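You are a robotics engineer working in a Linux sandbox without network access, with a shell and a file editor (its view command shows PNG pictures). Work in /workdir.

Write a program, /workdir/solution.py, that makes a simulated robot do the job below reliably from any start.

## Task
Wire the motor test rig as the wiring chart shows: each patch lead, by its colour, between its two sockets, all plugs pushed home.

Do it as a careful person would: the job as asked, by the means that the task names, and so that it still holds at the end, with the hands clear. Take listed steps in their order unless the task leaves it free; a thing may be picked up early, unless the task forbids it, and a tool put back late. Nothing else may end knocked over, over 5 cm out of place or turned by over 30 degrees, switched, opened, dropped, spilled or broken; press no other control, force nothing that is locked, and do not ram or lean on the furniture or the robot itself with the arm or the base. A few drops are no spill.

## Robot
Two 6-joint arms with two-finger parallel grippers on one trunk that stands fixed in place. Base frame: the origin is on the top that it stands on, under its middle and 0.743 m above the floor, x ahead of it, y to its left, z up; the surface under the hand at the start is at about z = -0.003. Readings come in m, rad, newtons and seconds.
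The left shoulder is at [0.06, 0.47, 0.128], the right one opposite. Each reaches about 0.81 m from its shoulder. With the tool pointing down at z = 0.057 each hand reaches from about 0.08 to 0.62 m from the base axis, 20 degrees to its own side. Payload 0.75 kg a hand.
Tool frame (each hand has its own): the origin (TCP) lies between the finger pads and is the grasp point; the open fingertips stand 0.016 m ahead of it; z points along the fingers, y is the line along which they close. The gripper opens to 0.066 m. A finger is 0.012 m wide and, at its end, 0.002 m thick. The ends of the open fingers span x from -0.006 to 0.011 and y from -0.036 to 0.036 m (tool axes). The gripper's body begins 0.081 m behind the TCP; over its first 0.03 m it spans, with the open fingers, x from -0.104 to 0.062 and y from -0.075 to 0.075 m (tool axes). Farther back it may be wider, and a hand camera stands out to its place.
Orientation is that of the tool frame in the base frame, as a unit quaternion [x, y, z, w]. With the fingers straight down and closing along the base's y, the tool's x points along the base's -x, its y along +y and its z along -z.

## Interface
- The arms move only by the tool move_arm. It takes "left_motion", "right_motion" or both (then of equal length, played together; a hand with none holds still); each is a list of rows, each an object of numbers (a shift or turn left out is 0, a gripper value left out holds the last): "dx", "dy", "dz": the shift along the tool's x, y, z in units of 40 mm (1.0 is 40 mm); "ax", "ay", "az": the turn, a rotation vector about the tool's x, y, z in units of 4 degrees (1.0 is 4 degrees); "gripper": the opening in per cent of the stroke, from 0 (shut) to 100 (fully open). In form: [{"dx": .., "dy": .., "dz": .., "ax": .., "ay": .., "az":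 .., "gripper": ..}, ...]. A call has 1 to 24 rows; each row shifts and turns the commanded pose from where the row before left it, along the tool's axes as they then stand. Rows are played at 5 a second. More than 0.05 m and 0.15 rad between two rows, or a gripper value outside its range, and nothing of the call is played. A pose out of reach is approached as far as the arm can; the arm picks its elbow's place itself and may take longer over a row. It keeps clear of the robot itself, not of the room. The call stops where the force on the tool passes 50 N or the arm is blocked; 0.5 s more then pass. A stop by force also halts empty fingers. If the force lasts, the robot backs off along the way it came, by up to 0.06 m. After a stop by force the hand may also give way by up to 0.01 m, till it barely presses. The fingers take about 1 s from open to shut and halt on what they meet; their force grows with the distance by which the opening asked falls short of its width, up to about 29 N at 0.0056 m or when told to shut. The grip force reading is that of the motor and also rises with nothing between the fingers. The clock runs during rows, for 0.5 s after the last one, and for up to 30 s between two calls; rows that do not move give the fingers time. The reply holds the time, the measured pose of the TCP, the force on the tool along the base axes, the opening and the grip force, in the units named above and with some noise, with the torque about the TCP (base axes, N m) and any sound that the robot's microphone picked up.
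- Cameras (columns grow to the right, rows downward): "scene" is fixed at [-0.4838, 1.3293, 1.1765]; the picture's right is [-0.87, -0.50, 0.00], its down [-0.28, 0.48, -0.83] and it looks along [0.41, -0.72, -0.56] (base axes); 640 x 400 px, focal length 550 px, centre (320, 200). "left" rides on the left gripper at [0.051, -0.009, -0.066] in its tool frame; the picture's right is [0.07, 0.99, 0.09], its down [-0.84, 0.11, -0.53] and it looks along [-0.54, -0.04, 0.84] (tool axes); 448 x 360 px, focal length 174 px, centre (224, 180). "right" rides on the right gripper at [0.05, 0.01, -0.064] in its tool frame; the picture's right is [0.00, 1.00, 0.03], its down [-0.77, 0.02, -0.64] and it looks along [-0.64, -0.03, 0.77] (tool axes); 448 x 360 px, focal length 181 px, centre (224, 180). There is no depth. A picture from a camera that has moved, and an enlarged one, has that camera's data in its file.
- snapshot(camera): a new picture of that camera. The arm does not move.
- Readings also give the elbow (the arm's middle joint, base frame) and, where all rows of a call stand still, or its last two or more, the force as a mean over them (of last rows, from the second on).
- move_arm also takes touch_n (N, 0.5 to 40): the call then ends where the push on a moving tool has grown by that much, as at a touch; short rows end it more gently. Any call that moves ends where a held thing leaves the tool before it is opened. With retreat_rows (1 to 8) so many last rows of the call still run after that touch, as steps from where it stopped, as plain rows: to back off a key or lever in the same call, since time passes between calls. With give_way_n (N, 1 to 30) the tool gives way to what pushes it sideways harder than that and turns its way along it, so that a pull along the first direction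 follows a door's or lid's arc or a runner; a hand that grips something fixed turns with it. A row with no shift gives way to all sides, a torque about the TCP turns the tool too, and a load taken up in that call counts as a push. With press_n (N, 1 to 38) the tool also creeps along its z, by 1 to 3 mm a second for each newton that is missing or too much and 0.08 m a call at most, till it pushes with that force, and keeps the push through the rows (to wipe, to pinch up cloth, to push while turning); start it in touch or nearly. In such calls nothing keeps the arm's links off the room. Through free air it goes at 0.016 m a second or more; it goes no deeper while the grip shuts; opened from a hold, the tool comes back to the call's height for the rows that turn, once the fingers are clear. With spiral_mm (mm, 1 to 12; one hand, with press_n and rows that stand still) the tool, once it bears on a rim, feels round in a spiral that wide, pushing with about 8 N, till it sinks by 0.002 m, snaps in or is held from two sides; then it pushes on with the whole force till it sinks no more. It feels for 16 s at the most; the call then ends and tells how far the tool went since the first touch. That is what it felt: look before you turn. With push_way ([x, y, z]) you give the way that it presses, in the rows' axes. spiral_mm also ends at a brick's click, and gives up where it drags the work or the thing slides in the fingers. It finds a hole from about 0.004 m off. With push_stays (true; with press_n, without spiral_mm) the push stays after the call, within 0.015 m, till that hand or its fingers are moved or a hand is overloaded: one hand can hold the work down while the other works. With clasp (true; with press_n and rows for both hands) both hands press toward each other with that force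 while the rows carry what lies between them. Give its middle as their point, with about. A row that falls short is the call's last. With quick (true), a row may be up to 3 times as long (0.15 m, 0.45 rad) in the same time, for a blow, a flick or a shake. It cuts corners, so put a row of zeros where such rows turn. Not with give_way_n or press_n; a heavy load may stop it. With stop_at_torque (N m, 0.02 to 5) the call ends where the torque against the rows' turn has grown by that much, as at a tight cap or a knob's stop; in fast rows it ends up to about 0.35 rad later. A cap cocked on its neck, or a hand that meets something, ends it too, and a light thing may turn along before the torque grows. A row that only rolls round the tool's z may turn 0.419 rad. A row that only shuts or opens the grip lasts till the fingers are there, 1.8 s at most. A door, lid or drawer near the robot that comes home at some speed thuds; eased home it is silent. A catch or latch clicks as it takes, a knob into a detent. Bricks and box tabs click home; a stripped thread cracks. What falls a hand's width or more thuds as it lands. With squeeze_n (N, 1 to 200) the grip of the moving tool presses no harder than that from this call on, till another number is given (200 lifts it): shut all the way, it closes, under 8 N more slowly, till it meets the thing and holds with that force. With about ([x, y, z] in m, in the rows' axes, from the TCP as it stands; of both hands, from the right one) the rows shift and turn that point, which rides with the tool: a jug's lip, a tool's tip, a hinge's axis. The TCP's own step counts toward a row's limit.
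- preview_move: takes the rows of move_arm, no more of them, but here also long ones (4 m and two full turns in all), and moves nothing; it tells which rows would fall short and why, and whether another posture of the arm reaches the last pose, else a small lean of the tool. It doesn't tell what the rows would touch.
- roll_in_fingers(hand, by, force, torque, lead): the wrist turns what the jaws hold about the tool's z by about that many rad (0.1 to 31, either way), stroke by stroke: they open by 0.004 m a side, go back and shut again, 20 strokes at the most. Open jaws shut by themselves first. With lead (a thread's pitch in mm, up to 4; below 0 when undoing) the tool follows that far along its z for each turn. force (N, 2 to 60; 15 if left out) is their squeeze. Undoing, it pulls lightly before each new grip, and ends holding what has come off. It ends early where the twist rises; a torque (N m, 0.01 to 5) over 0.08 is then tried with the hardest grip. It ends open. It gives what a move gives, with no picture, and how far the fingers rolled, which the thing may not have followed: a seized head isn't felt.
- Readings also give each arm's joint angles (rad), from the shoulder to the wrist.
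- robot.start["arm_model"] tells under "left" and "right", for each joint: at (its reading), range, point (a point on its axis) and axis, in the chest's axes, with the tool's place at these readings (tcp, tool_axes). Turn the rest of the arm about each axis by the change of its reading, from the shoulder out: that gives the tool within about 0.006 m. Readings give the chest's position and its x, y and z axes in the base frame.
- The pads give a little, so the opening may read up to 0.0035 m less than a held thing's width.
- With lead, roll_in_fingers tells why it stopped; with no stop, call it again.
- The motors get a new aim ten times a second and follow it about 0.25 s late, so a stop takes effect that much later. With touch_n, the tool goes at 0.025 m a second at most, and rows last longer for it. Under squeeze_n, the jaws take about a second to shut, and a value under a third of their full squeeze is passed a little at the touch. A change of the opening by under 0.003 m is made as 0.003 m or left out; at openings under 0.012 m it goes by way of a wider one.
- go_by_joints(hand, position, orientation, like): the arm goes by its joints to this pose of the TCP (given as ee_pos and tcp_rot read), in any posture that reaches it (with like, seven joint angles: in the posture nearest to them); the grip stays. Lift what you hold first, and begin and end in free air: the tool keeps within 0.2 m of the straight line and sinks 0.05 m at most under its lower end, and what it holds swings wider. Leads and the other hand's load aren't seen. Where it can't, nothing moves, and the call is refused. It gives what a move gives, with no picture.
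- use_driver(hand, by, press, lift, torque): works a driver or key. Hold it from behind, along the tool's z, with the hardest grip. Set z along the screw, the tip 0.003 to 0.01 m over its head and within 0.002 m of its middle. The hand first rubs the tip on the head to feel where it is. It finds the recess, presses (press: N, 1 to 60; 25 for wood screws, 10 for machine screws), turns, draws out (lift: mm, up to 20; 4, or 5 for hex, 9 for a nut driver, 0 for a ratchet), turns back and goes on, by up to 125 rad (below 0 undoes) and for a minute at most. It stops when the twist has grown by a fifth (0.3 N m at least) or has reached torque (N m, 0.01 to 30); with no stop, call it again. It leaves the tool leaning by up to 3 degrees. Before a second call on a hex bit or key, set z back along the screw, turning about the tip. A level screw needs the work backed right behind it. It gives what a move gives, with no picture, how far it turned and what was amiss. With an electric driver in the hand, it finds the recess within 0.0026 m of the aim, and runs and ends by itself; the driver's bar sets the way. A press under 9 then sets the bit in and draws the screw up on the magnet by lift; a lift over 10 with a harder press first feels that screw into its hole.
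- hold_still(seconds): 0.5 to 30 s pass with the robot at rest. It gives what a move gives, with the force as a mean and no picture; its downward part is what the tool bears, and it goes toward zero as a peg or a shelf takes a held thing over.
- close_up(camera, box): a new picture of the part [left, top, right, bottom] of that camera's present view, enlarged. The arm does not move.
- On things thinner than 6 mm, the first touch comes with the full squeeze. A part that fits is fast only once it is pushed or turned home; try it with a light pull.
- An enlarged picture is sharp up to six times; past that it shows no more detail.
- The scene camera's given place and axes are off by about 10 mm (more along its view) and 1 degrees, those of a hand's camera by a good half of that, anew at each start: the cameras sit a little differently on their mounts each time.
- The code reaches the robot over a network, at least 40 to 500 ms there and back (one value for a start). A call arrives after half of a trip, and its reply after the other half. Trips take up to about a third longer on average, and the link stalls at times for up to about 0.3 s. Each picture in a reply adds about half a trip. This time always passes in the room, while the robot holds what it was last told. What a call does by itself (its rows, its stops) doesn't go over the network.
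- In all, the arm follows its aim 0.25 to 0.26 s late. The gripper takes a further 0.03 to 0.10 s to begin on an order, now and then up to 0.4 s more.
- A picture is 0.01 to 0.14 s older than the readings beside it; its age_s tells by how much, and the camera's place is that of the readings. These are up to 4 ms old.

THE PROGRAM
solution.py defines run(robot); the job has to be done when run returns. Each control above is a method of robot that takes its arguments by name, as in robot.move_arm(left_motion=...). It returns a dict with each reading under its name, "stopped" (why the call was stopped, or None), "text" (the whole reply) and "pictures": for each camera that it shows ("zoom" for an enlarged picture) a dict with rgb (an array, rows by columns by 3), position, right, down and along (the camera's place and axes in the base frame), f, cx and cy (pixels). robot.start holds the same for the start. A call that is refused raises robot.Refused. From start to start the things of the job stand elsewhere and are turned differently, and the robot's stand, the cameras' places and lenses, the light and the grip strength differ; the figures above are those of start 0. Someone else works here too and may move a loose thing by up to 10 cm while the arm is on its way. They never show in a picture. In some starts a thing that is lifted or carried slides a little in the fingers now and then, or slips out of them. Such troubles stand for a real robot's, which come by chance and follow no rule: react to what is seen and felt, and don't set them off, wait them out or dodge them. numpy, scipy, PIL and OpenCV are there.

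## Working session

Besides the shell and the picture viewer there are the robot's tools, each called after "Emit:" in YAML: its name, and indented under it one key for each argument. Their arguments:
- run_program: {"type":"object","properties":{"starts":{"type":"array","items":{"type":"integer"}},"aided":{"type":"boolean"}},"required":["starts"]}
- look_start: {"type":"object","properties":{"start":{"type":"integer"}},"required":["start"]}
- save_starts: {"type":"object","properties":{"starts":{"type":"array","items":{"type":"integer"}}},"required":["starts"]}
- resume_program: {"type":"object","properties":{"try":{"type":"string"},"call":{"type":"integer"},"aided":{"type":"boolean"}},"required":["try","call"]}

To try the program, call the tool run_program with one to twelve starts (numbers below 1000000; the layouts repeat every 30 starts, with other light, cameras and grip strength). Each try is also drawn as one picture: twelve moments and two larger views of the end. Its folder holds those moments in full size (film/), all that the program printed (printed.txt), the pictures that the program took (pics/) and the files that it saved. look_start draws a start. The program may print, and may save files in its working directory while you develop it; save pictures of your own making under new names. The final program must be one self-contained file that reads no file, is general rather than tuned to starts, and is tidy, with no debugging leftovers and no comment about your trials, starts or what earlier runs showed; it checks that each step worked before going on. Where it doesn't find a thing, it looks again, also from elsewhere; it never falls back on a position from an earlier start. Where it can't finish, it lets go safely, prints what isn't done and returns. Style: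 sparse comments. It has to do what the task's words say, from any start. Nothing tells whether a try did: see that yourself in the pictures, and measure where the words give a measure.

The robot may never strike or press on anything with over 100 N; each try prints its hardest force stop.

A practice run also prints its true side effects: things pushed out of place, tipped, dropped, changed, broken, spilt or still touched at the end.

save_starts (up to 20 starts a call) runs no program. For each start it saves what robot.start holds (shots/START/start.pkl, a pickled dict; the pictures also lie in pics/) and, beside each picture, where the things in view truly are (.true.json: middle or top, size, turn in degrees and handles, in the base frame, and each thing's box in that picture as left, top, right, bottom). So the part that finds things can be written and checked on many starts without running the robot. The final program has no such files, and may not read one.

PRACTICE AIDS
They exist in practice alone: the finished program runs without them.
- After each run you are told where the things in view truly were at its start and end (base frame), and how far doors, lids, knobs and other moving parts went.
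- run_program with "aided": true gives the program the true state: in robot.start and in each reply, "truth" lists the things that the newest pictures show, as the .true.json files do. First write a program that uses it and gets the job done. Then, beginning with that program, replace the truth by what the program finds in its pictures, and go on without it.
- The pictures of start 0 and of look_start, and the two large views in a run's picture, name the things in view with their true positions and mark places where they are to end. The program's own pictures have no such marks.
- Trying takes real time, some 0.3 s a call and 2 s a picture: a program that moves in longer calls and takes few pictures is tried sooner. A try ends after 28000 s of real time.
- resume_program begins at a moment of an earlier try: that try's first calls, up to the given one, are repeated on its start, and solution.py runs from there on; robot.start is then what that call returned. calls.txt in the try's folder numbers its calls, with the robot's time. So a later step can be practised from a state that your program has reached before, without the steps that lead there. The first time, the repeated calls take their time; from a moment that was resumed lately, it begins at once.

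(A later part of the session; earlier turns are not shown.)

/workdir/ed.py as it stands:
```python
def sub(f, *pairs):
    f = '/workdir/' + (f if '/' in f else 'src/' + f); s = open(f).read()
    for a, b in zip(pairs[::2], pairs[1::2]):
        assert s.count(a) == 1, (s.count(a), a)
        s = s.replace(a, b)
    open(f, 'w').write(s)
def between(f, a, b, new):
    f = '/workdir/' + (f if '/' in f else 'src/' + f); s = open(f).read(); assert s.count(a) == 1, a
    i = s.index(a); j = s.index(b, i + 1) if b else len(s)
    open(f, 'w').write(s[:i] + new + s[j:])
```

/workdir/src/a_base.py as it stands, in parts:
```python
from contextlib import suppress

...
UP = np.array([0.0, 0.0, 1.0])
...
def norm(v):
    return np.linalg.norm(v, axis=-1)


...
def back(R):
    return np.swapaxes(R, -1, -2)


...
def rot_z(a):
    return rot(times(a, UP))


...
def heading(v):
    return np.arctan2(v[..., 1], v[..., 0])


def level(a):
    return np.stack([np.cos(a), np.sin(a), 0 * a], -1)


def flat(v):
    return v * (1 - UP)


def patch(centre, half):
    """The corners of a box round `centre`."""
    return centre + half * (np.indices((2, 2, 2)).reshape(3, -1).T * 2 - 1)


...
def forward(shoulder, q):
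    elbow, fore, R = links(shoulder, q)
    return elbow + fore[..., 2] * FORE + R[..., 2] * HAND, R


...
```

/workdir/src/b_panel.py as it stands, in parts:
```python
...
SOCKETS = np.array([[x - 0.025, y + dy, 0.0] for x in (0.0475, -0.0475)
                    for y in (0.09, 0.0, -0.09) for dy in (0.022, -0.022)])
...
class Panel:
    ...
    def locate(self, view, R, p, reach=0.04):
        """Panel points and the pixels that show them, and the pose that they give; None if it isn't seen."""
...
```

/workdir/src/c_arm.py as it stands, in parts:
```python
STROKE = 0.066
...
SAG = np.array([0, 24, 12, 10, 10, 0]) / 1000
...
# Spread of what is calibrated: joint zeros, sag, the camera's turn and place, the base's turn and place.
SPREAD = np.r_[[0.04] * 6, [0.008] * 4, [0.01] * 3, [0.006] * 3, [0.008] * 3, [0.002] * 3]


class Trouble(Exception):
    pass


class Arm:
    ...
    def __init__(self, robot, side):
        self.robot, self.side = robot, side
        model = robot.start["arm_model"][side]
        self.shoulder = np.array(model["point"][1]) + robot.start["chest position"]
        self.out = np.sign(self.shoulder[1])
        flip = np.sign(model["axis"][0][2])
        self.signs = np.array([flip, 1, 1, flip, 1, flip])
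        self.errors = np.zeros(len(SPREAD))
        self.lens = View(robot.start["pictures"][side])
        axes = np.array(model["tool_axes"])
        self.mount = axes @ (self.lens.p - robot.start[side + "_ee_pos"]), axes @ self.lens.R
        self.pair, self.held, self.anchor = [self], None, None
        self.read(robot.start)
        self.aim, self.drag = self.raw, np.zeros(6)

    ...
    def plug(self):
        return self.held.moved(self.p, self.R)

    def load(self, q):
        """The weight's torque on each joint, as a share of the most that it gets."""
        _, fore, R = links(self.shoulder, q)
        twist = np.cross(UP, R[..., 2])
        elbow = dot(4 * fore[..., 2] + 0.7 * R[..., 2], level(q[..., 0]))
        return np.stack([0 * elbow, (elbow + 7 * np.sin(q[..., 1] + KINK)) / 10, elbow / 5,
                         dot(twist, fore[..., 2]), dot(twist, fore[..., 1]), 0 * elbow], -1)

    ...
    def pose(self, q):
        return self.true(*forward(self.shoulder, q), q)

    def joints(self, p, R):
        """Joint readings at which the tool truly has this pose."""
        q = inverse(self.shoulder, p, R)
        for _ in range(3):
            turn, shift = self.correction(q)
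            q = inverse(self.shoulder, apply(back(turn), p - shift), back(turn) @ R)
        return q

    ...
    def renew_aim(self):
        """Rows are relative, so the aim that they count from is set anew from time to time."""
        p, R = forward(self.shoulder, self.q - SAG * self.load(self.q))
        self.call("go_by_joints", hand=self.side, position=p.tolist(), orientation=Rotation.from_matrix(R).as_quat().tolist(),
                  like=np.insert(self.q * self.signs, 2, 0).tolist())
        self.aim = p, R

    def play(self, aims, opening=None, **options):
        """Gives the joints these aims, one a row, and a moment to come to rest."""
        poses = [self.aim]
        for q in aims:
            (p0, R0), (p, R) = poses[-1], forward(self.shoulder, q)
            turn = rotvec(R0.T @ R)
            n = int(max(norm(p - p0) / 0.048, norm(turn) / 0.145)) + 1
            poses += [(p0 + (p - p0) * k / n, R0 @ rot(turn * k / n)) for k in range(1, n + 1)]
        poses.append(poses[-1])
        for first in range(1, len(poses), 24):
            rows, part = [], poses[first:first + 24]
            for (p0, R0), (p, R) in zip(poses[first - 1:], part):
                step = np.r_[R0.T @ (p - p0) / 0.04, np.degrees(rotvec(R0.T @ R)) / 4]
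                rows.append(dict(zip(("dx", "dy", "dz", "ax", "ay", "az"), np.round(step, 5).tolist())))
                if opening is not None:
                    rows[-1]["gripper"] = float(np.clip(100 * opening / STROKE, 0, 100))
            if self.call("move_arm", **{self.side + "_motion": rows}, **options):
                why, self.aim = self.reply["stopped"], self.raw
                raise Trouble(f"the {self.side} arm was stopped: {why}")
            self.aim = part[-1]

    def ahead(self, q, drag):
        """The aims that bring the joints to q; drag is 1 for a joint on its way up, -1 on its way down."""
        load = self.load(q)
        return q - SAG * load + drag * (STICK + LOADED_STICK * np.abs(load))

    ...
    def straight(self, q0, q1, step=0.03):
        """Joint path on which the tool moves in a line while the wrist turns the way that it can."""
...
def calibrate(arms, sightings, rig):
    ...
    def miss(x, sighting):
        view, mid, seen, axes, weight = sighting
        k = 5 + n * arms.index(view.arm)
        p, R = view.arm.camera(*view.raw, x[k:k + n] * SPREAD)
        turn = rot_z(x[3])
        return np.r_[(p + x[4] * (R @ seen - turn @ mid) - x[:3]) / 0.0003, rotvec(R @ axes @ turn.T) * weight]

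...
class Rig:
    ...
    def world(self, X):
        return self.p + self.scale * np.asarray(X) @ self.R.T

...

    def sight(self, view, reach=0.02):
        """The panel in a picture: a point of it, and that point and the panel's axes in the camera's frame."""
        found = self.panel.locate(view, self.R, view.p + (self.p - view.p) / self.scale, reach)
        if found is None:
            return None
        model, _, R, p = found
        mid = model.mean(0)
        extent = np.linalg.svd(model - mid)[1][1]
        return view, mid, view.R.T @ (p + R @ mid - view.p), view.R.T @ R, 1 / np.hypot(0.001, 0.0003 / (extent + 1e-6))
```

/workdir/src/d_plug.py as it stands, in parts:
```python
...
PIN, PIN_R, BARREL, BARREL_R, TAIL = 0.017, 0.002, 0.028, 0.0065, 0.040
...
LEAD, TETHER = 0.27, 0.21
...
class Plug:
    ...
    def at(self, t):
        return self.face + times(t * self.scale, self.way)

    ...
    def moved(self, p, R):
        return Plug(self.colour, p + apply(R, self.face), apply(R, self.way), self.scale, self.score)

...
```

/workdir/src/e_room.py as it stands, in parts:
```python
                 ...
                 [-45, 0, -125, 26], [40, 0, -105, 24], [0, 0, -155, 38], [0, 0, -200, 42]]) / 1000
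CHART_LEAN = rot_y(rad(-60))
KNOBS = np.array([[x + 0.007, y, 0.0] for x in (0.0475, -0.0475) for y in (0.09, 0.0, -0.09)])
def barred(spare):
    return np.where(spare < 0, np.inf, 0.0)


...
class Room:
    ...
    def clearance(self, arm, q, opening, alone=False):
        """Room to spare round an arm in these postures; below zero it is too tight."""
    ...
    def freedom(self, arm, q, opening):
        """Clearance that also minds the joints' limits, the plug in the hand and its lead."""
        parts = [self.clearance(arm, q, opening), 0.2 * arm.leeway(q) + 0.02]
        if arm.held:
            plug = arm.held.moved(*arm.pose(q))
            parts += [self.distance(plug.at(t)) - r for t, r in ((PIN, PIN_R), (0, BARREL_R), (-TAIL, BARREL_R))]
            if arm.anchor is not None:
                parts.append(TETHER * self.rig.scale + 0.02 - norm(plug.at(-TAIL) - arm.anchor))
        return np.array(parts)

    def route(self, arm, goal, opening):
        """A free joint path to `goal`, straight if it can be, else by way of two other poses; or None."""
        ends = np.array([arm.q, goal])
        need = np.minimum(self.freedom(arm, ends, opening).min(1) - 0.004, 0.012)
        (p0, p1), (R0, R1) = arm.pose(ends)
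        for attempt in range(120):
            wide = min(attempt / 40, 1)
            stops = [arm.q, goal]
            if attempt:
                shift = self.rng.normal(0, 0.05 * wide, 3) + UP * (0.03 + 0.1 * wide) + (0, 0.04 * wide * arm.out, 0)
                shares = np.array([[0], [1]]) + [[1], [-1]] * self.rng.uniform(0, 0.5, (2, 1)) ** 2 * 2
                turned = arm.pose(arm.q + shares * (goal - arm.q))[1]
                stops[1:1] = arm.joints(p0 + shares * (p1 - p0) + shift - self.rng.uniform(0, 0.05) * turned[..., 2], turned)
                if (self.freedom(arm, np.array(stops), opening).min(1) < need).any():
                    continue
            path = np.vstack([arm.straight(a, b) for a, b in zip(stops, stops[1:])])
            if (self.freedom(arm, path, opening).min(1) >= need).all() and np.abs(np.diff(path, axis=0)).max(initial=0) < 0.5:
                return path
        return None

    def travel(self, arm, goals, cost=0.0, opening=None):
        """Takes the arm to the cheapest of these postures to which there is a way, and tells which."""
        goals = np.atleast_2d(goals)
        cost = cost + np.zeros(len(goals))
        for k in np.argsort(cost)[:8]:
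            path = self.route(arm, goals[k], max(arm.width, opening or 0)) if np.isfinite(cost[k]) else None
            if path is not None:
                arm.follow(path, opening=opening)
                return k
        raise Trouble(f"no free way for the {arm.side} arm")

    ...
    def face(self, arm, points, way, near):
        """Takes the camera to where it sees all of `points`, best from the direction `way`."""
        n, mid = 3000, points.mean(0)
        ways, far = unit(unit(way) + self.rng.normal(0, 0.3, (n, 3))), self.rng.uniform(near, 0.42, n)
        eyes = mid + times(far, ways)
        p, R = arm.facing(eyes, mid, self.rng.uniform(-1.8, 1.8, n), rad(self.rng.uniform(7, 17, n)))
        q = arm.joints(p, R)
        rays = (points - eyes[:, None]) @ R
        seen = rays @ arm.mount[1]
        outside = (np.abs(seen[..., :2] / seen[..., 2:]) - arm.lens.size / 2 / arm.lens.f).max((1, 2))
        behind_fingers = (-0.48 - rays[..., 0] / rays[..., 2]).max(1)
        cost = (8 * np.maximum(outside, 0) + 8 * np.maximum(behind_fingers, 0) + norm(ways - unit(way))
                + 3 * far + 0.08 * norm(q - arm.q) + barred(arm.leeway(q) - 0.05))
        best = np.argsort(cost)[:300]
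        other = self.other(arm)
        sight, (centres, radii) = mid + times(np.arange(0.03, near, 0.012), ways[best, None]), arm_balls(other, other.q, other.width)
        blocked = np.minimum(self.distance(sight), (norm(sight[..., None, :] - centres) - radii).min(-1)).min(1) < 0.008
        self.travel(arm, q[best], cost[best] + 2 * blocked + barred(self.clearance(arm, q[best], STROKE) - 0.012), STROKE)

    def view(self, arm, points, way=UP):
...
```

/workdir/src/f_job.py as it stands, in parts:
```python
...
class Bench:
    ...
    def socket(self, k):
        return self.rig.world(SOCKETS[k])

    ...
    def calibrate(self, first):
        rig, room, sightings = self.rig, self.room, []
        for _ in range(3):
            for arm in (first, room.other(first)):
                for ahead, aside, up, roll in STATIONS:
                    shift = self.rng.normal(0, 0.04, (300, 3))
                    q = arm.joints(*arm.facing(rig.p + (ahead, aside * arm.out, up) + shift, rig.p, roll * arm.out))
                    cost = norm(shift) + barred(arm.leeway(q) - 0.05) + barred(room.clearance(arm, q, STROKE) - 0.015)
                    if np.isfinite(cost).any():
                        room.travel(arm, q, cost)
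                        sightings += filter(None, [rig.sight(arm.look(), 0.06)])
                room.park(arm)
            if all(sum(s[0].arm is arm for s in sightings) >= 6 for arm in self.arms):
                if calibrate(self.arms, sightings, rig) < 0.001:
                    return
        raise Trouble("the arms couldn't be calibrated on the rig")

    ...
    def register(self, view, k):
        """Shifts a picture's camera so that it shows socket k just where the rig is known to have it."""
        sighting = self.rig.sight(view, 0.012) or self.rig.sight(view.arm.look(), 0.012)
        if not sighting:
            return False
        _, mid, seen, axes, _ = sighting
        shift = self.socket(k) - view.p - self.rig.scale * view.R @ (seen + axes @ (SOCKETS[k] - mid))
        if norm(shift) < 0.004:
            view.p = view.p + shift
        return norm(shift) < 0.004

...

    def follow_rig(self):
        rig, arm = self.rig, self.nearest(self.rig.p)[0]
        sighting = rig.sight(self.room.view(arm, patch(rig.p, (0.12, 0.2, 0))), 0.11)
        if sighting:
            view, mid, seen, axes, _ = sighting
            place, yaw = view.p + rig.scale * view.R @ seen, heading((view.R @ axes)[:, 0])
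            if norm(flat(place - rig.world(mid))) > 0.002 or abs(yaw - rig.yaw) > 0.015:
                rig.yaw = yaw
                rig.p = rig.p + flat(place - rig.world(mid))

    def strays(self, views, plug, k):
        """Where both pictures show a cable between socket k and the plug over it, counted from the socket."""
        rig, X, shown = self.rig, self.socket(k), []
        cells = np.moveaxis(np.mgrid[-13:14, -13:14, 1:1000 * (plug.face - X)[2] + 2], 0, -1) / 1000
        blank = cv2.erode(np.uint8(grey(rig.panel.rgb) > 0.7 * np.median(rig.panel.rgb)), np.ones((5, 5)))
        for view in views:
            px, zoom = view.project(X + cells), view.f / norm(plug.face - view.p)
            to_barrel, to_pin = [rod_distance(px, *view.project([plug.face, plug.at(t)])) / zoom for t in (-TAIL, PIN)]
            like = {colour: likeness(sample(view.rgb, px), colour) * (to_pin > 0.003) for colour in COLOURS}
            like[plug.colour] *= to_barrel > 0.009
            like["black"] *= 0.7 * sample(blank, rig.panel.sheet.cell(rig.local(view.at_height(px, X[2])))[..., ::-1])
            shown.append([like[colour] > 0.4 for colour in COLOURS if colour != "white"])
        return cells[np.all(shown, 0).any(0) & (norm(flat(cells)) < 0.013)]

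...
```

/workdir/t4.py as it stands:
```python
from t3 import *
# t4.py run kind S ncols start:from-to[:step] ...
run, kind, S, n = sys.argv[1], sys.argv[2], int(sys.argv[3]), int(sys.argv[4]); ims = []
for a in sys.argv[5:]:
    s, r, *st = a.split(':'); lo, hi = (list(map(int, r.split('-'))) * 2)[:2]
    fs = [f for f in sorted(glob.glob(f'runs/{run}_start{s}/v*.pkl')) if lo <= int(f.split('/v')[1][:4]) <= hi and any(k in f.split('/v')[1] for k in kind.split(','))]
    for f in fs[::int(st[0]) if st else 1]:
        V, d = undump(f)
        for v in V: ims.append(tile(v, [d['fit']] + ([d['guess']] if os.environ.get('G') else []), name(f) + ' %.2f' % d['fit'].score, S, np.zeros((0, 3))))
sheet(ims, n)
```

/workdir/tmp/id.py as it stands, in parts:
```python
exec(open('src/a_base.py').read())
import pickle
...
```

```bash
cd /workdir && ./py t4.py 032 enter 230 8 1:714 2:852 2:1006 2:1017 2:1563 4:1021 5:1053 5:1202 7:1135 7:1144 9:920 9:933 9:348 11:394 5:516 1:544
```

```text
(no output)
```

View /workdir/tmp/a.png

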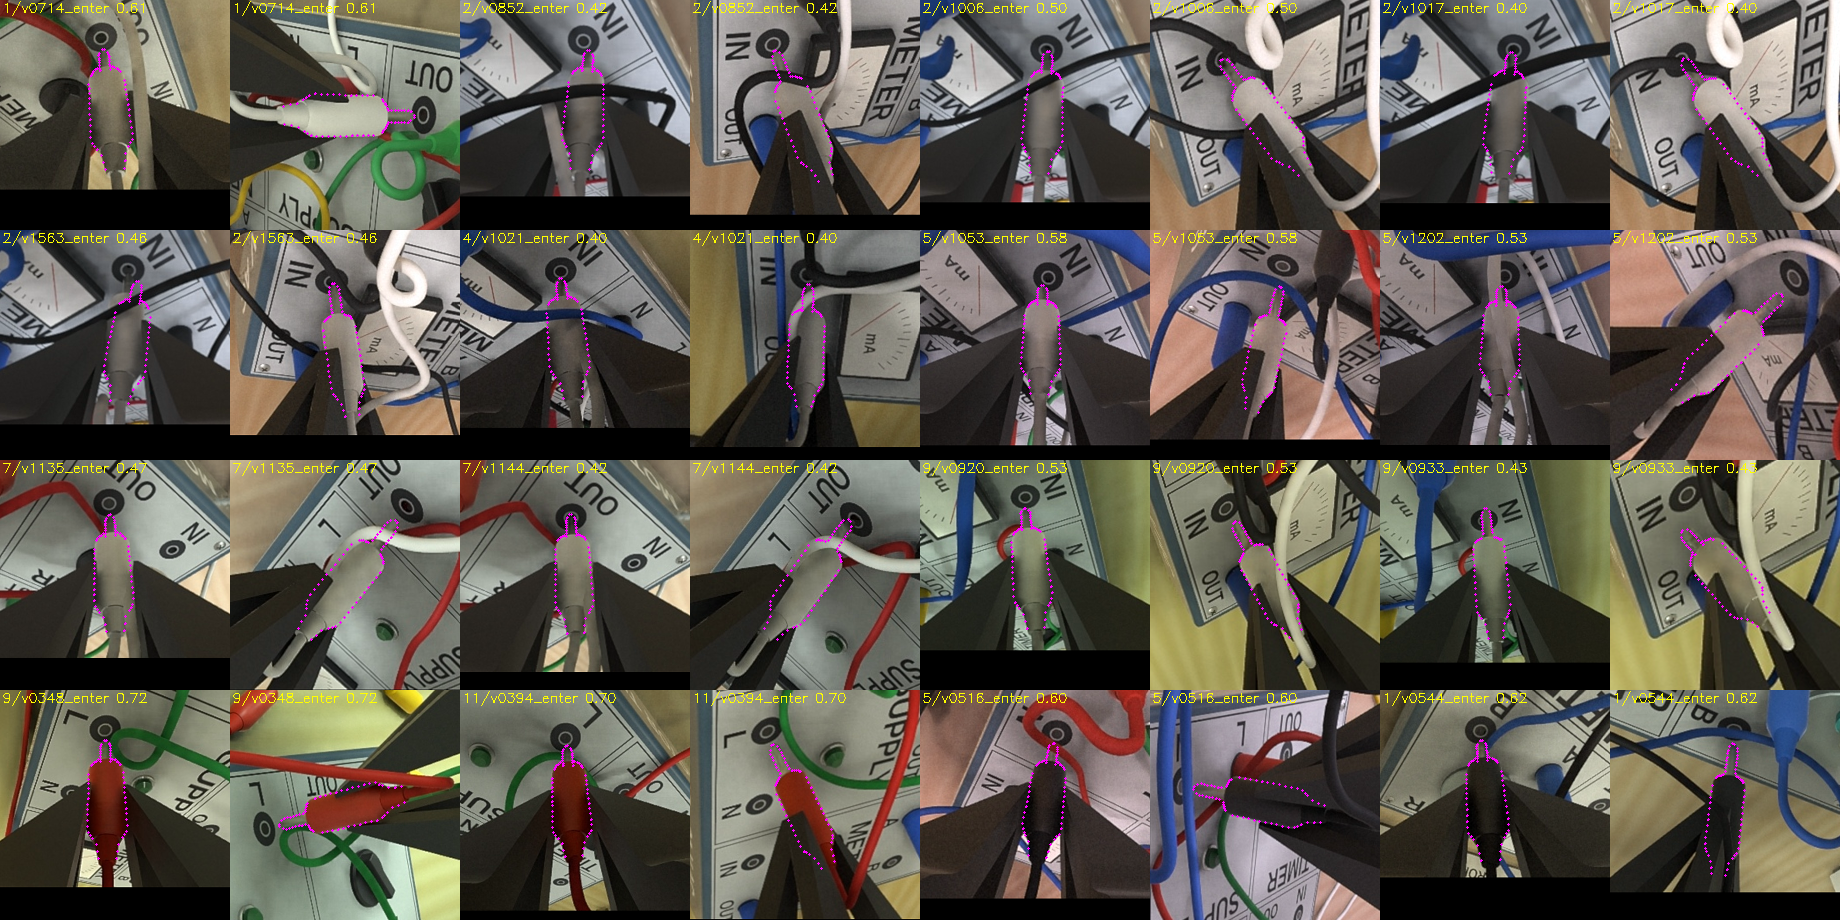

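```bash
cd /workdir && mkdir -p old/src4 && cp src/*.py old/src4/ && cat > e1.py <<'EOF'
from ed import *
sub('c_arm.py',
'''        self.pair, self.held, self.anchor = [self], None, None
''', '''        # The plug in the fingers, where its lead ends, and whether that end is plugged in.
        self.pair, self.held, self.far_end, self.tied = [self], None, None, False
''',
'''                raise Trouble(f"the {self.side} arm was stopped: {why}")
''', '''                raise Trouble(f"the {self.side} arm was stopped: {why}")
            if "out of reach" in self.reply["text"]:
                self.aim = forward(self.shoulder, self.ahead(self.q, 0))
                raise Trouble(f"the {self.side} arm fell short")
''',
'''        p, R = forward(self.shoulder, self.q - SAG * self.load(self.q))
''', '''        p, R = forward(self.shoulder, self.ahead(self.q, 0))
''',
'''        view, mid, seen, axes, weight = sighting
''', '''        view, mid, seen, axes, weight, _ = sighting
''')
between('c_arm.py', '    def sight(self, view', None, '''    def sight(self, view, reach, turn=0.0):
        found = self.panel.locate(view, rot_z(self.yaw + turn), view.p + (self.p - view.p) / self.scale, reach)
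        if found is None:
            return None
        model, _, R, p = found
        mid = model.mean(0)
        weight = 1 / np.hypot(0.001, 0.0003 / (np.linalg.svd(model - mid)[1][1] + 1e-6))
        return Sighting(view, mid, view.R.T @ (p + R @ mid - view.p), view.R.T @ R, weight, len(model))

    def shown(self, sighting, X):
        """Where a sighting puts point X of the panel."""
        return sighting.view.p + self.scale * sighting.view.R @ (sighting.seen + sighting.axes @ (X - sighting.mid))
''')
sub('c_arm.py', '''class Trouble(Exception):''', '''# The panel in a picture: a point of it, that point and the panel's axes in the camera's frame, and how sure these are.
Sighting = namedtuple("Sighting", "view mid seen axes weight count")


class Trouble(Exception):''', '''[0.002] * 3]


# The panel''', '''[0.002] * 3]
# The panel''')
sub('a_base.py', 'from contextlib', 'from collections import namedtuple\nfrom contextlib')

sub('e_room.py', '''CHART_LEAN =''', '''# The parts of the hand that can catch in a lead's loop.
SNAGS = np.array([[0, 0, 10, 10], [0, 0, -40, 25], [53, 0, -69, 30], [0, 50, -100, 31], [0, -50, -100, 31], [-80, 0, -113, 33]]) / 1000
CHART_LEAN =''',
'''            if arm.anchor is not None:
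                parts.append(TETHER * self.rig.scale + 0.02 - norm(plug.at(-TAIL) - arm.anchor))
''', '''            if arm.tied:
                parts.append(TETHER * self.rig.scale + 0.02 - norm(plug.at(-TAIL) - arm.far_end))
''',
'''        self.travel(arm, q[best], cost[best] + 2 * blocked + barred(self.clearance(arm, q[best], STROKE) - 0.012), STROKE)
''', '''        cost = cost[best] + 2 * blocked + 0.08 * self.loops(sight).sum(1) + self.snags(arm, q[best])[1].sum(-1)
        self.travel(arm, q[best], cost + barred(self.clearance(arm, q[best], STROKE) - 0.012), STROKE)
''')
between('e_room.py', '    def route(self', '    def travel(', '''    def loops(self, X, radius=0.0):
        """How thickly the loops of the plugged leads may lie round these points."""
        gaps = [np.maximum(norm(X - self.rig.world(SOCKETS[k] + 0.025 * UP)) - radius, 0) for k in self.filled]
        return sum((np.maximum(1 - (gap / 0.095) ** 2, 0) for gap in gaps), np.zeros(X.shape[:-1]))

    def snags(self, arm, q):
        p, R = arm.pose(q)
        centres = p[..., None, :] + SNAGS[:, :3] @ back(R)
        return centres, self.loops(centres, SNAGS[:, 3])

    def risk(self, arm, path, spare):
        """What speaks against a path: ploughing through loops, grazing things, tugging at the lead, and its length."""
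        centres, loops = self.snags(arm, np.vstack([arm.q, path]))
        risk = (loops[1:] * norm(flat(np.diff(centres, axis=0)))).sum() / 0.03 + 20 * np.maximum(0.015 - spare, 0).sum() + 0.01 * len(path)
        if arm.held and arm.far_end is not None:
            spans = norm(arm.held.moved(*arm.pose(path)).at(-TAIL) - arm.far_end)
            risk += 25 * max(spans.max() - max(spans[0], spans[-1], TETHER - 0.04), 0)
        return risk

    def route(self, arm, goal, opening):
        """A free joint path to `goal`, straight or by way of two other poses, whichever is less risky; or None."""
        ends, found = np.array([arm.q, goal]), []
        need = np.minimum(self.freedom(arm, ends, opening).min(1) - 0.004, 0.012)
        p0, p1 = arm.pose(ends)[0]
        for attempt in range(120):
            wide = min(attempt / 40, 1)
            stops = [arm.q, goal]
            if attempt:
                shift = self.rng.normal(0, 0.01 + 0.04 * wide, 3) + (0, 0.04 * wide * arm.out, 0)
                shift = shift + UP * self.rng.uniform(0, 0.1 + 0.08 * wide, (2, 1))
                shares = np.array([[0], [1]]) + [[1], [-1]] * self.rng.uniform(0, 0.8, (2, 1)) ** 3
                turned = arm.pose(arm.q + shares * (goal - arm.q))[1]
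                stops[1:1] = arm.joints(p0 + shares * (p1 - p0) + shift - self.rng.uniform(0, 0.05) * turned[..., 2], turned)
                if (self.freedom(arm, np.array(stops), opening).min(1) < need).any():
                    continue
            path = np.vstack([arm.straight(a, b) for a, b in zip(stops, stops[1:])])
            spare = self.freedom(arm, path, opening)
            if (spare.min(1) >= need).all() and np.abs(np.diff(path, axis=0)).max(initial=0) < 0.5:
                found.append((self.risk(arm, path, spare[0]), attempt, path))
                if min(found)[0] < 0.4 or len(found) == 10:
                    break
        return min(found)[2] if found else None

''')

sub('f_job.py', 'sum(s[0].arm is arm', 'sum(s.view.arm is arm',
'''        _, mid, seen, axes, _ = sighting
        shift = self.socket(k) - view.p - self.rig.scale * view.R @ (seen + axes @ (SOCKETS[k] - mid))
''', '''        shift = self.socket(k) - self.rig.shown(sighting, SOCKETS[k])
''')
between('f_job.py', '    def follow_rig(self', '    def strays(', '''    def note_rig(self, sighting):
        """Takes the rig's place from a sighting, if that shows it to have moved; tells whether the sighting is credible."""
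        if not sighting:
            return False
        rig, axes = self.rig, sighting.view.R @ sighting.axes
        place = rig.shown(sighting, sighting.mid)
        if abs(place[2] - rig.p[2]) > 0.006 or axes[2, 2] < 0.995:
            return False
        if norm(flat(place - rig.world(sighting.mid))) > 0.0015 or abs(heading(axes[:, 0]) - rig.yaw) > 0.015:
            rig.yaw = heading(axes[:, 0])
            rig.p = rig.p + flat(place - rig.world(sighting.mid))
        return True

    def follow_rig(self, arm):
        for way in (UP, *UP + 0.6 * level(heading(arm.shoulder - self.rig.p) + np.array([0.8, -0.8]))):
            view = self.room.view(arm, patch(self.rig.p, (0.13, 0.18, 0)), way)
            for reach, turns in ((0.02, [0]), (0.11, np.linspace(-0.6, 0.6, 7))):
                sightings = [s for s in (self.rig.sight(view, reach, turn) for turn in turns) if s and s.count >= 12]
                if self.note_rig(max(sightings, key=lambda s: s.count, default=None)):
                    return
        raise Trouble("the rig isn't seen")

''')
EOF
./py e1.py; cat fake.py
```

```text
"""Kinematic stand-in: checks the planning on a layout without the simulator."""
from dev import *
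import dev
G=vars(dev)
class Fake:
    Refused=RuntimeError
    def __init__(s,n):
        s.start=FakeRobot(n%20).start; s.r=dict(s.start); s.arms={k:Arm(s,k) for k in ('left','right')}; s.aim={k:a.raw for k,a in s.arms.items()}; s.t=0; s.n=0; s.worst=1; s.job=None
    def put(s,k):
        a=s.arms[k]; q=inverse(a.shoulder,*s.aim[k]); L=a.load(q); q=q+SAG*L; st=STICK+LOADED_STICK*abs(L); a.q=np.clip(a.q,q-st,q+st)
        s.r[k+'_joint angles']=np.insert(a.q*a.signs,2,0); s.r[k+'_ee_pos']=forward(a.shoulder,a.q)[0]
    def rep(s): s.n+=1; return dict(s.r,stopped=None,text='snap',time_s=s.t)
    def go_by_joints(s,hand,position,orientation,like): s.aim[hand]=np.array(position),Rotation.from_quat(orientation).as_matrix(); s.put(hand); return s.rep()
    def move_arm(s,**kw):
        for k in s.arms:
            for r in kw.get(k+'_motion',[]):
                p,R=s.aim[k]; s.aim[k]=p+R@[r['dx'],r['dy'],r['dz']]*.04,R@rot(rad(4*np.array([r['ax'],r['ay'],r['az']]))); s.t+=.2; s.put(k)
                if 'gripper' in r: s.r[k+'_width']=max(r['gripper']*STROKE/100,s.width)
        s.t+=.8; return s.rep()
    def snapshot(s,camera): return dict(pictures=s.start['pictures'])
    def close_up(s,camera,box): return dict(pictures=dict(zoom=s.start['pictures'][camera]))
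def trial(n,verbose=False):
    rb=Fake(n); job=Job(rb); rig=job.rig; rng=np.random.default_rng(n); U=rng.uniform
    rig.scale=s=U(.93,1.09); rig.p=np.array([U(.255,.39),U(-.14,0),.045*s+U(-.01,.005)]); rig.yaw=rad(U(-12,12)); rb.width=.012*s
    job.wiring='yellow green red yellow blue black green white red black white blue'.split()
    job.room.chart=(rig.world((U(.2,.28),U(.03,.13),.07)),rot_z(rig.yaw/2)@CHART_LEAN,1.0)
    W=[]
    def lying(c,X,a): w=level(np.float64(a)); return Plug(c,flat(X)+UP*(rig.table+BARREL_R*s)+.0115*w,w,s,.6)
    def ok(p): return job.room.distance(p.at(np.linspace(-TAIL,PIN,8))+UP*.01).min()>.0065
    for c,x0,x1,y0,y1 in (('white',.3,.51,.11,.25),('blue',.18,.42,.13,.25),('yellow',.03,.33,-.04,.24),('green',.35,.5,-.37,-.19),('red',.23,.46,-.33,-.2),('black',.02,.31,-.3,-.12)):
        while sum(p.colour==c for p in W)<2:
            p=lying(c,np.array([U(x0,x1),U(y0,y1),0]),-np.sign(y1)*np.pi/2+rng.normal(0,.55))
            if ok(p): W.append(p)
    job.loose=list(W); count=dict(pick=0)
    def plugs_in(view,colour,centre):
        out=[p for p in W if p.colour==colour and np.abs(p.face-centre).max()<.09]
        for p in out: p.view=view
        return out
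    job.plugs_in=plugs_in; job.register=lambda v,k:True; job.follow_rig=lambda:0
    G['fit_plug']=lambda views,g,*a,**k:Plug(g.colour,g.face-(UP*.002*(U()<.85) if k else 0),g.way,g.scale,.7); job.strays=lambda *a:rng.normal(0,.004,(40*(U()<.15),3))
    def wrap_(name,post=None,pre=None):
        f=getattr(job,name)
        def g(*a):
            pre and pre(*a); r=f(*a); post and post(*a); return r
        setattr(job,name,g)
    def picked(arm,plug,g): W.remove(plug); count['pick']+=1; verbose and print(' pick',arm.side,world(plug),np.degrees(g[1]).round(),g[2])
    def trailed(arm,spot):
        while True:
            p=lying(arm.held.colour,spot+rng.normal(0,.025,3),U(-4,4))
            if ok(p): return W.append(p)
    wrap_('pick',picked); wrap_('trail',trailed); wrap_('take_hold',pre=lambda arm,plug,along:setattr(rb,'width',plug.width(along)-.001))
    wrap_('let_go',pre=lambda arm,rise=0:not rise and arm.held and not job.room.other(arm).held and W.append(lying(arm.held.colour,arm.plug.at(-.0115),heading(arm.plug.way))))
    wrap_('clear_hands',pre=lambda *a:a and print('    in',a,[f.name for f in traceback.extract_tb(sys.exc_info()[2]) if f.name!='g'][2:]))
    t=time.time(); [job.room.park(a) for a in job.arms]; job.wire()
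    print('trial',n,'rig',rig.p,'home',len(job.home),count,'sim %.0f calls %d cpu %.0f'%(rb.t,rb.n,time.time()-t),flush=True)
if __name__=='__main__':
    for n in eval(sys.argv[1]): trial(n,len(sys.argv)>2)
```

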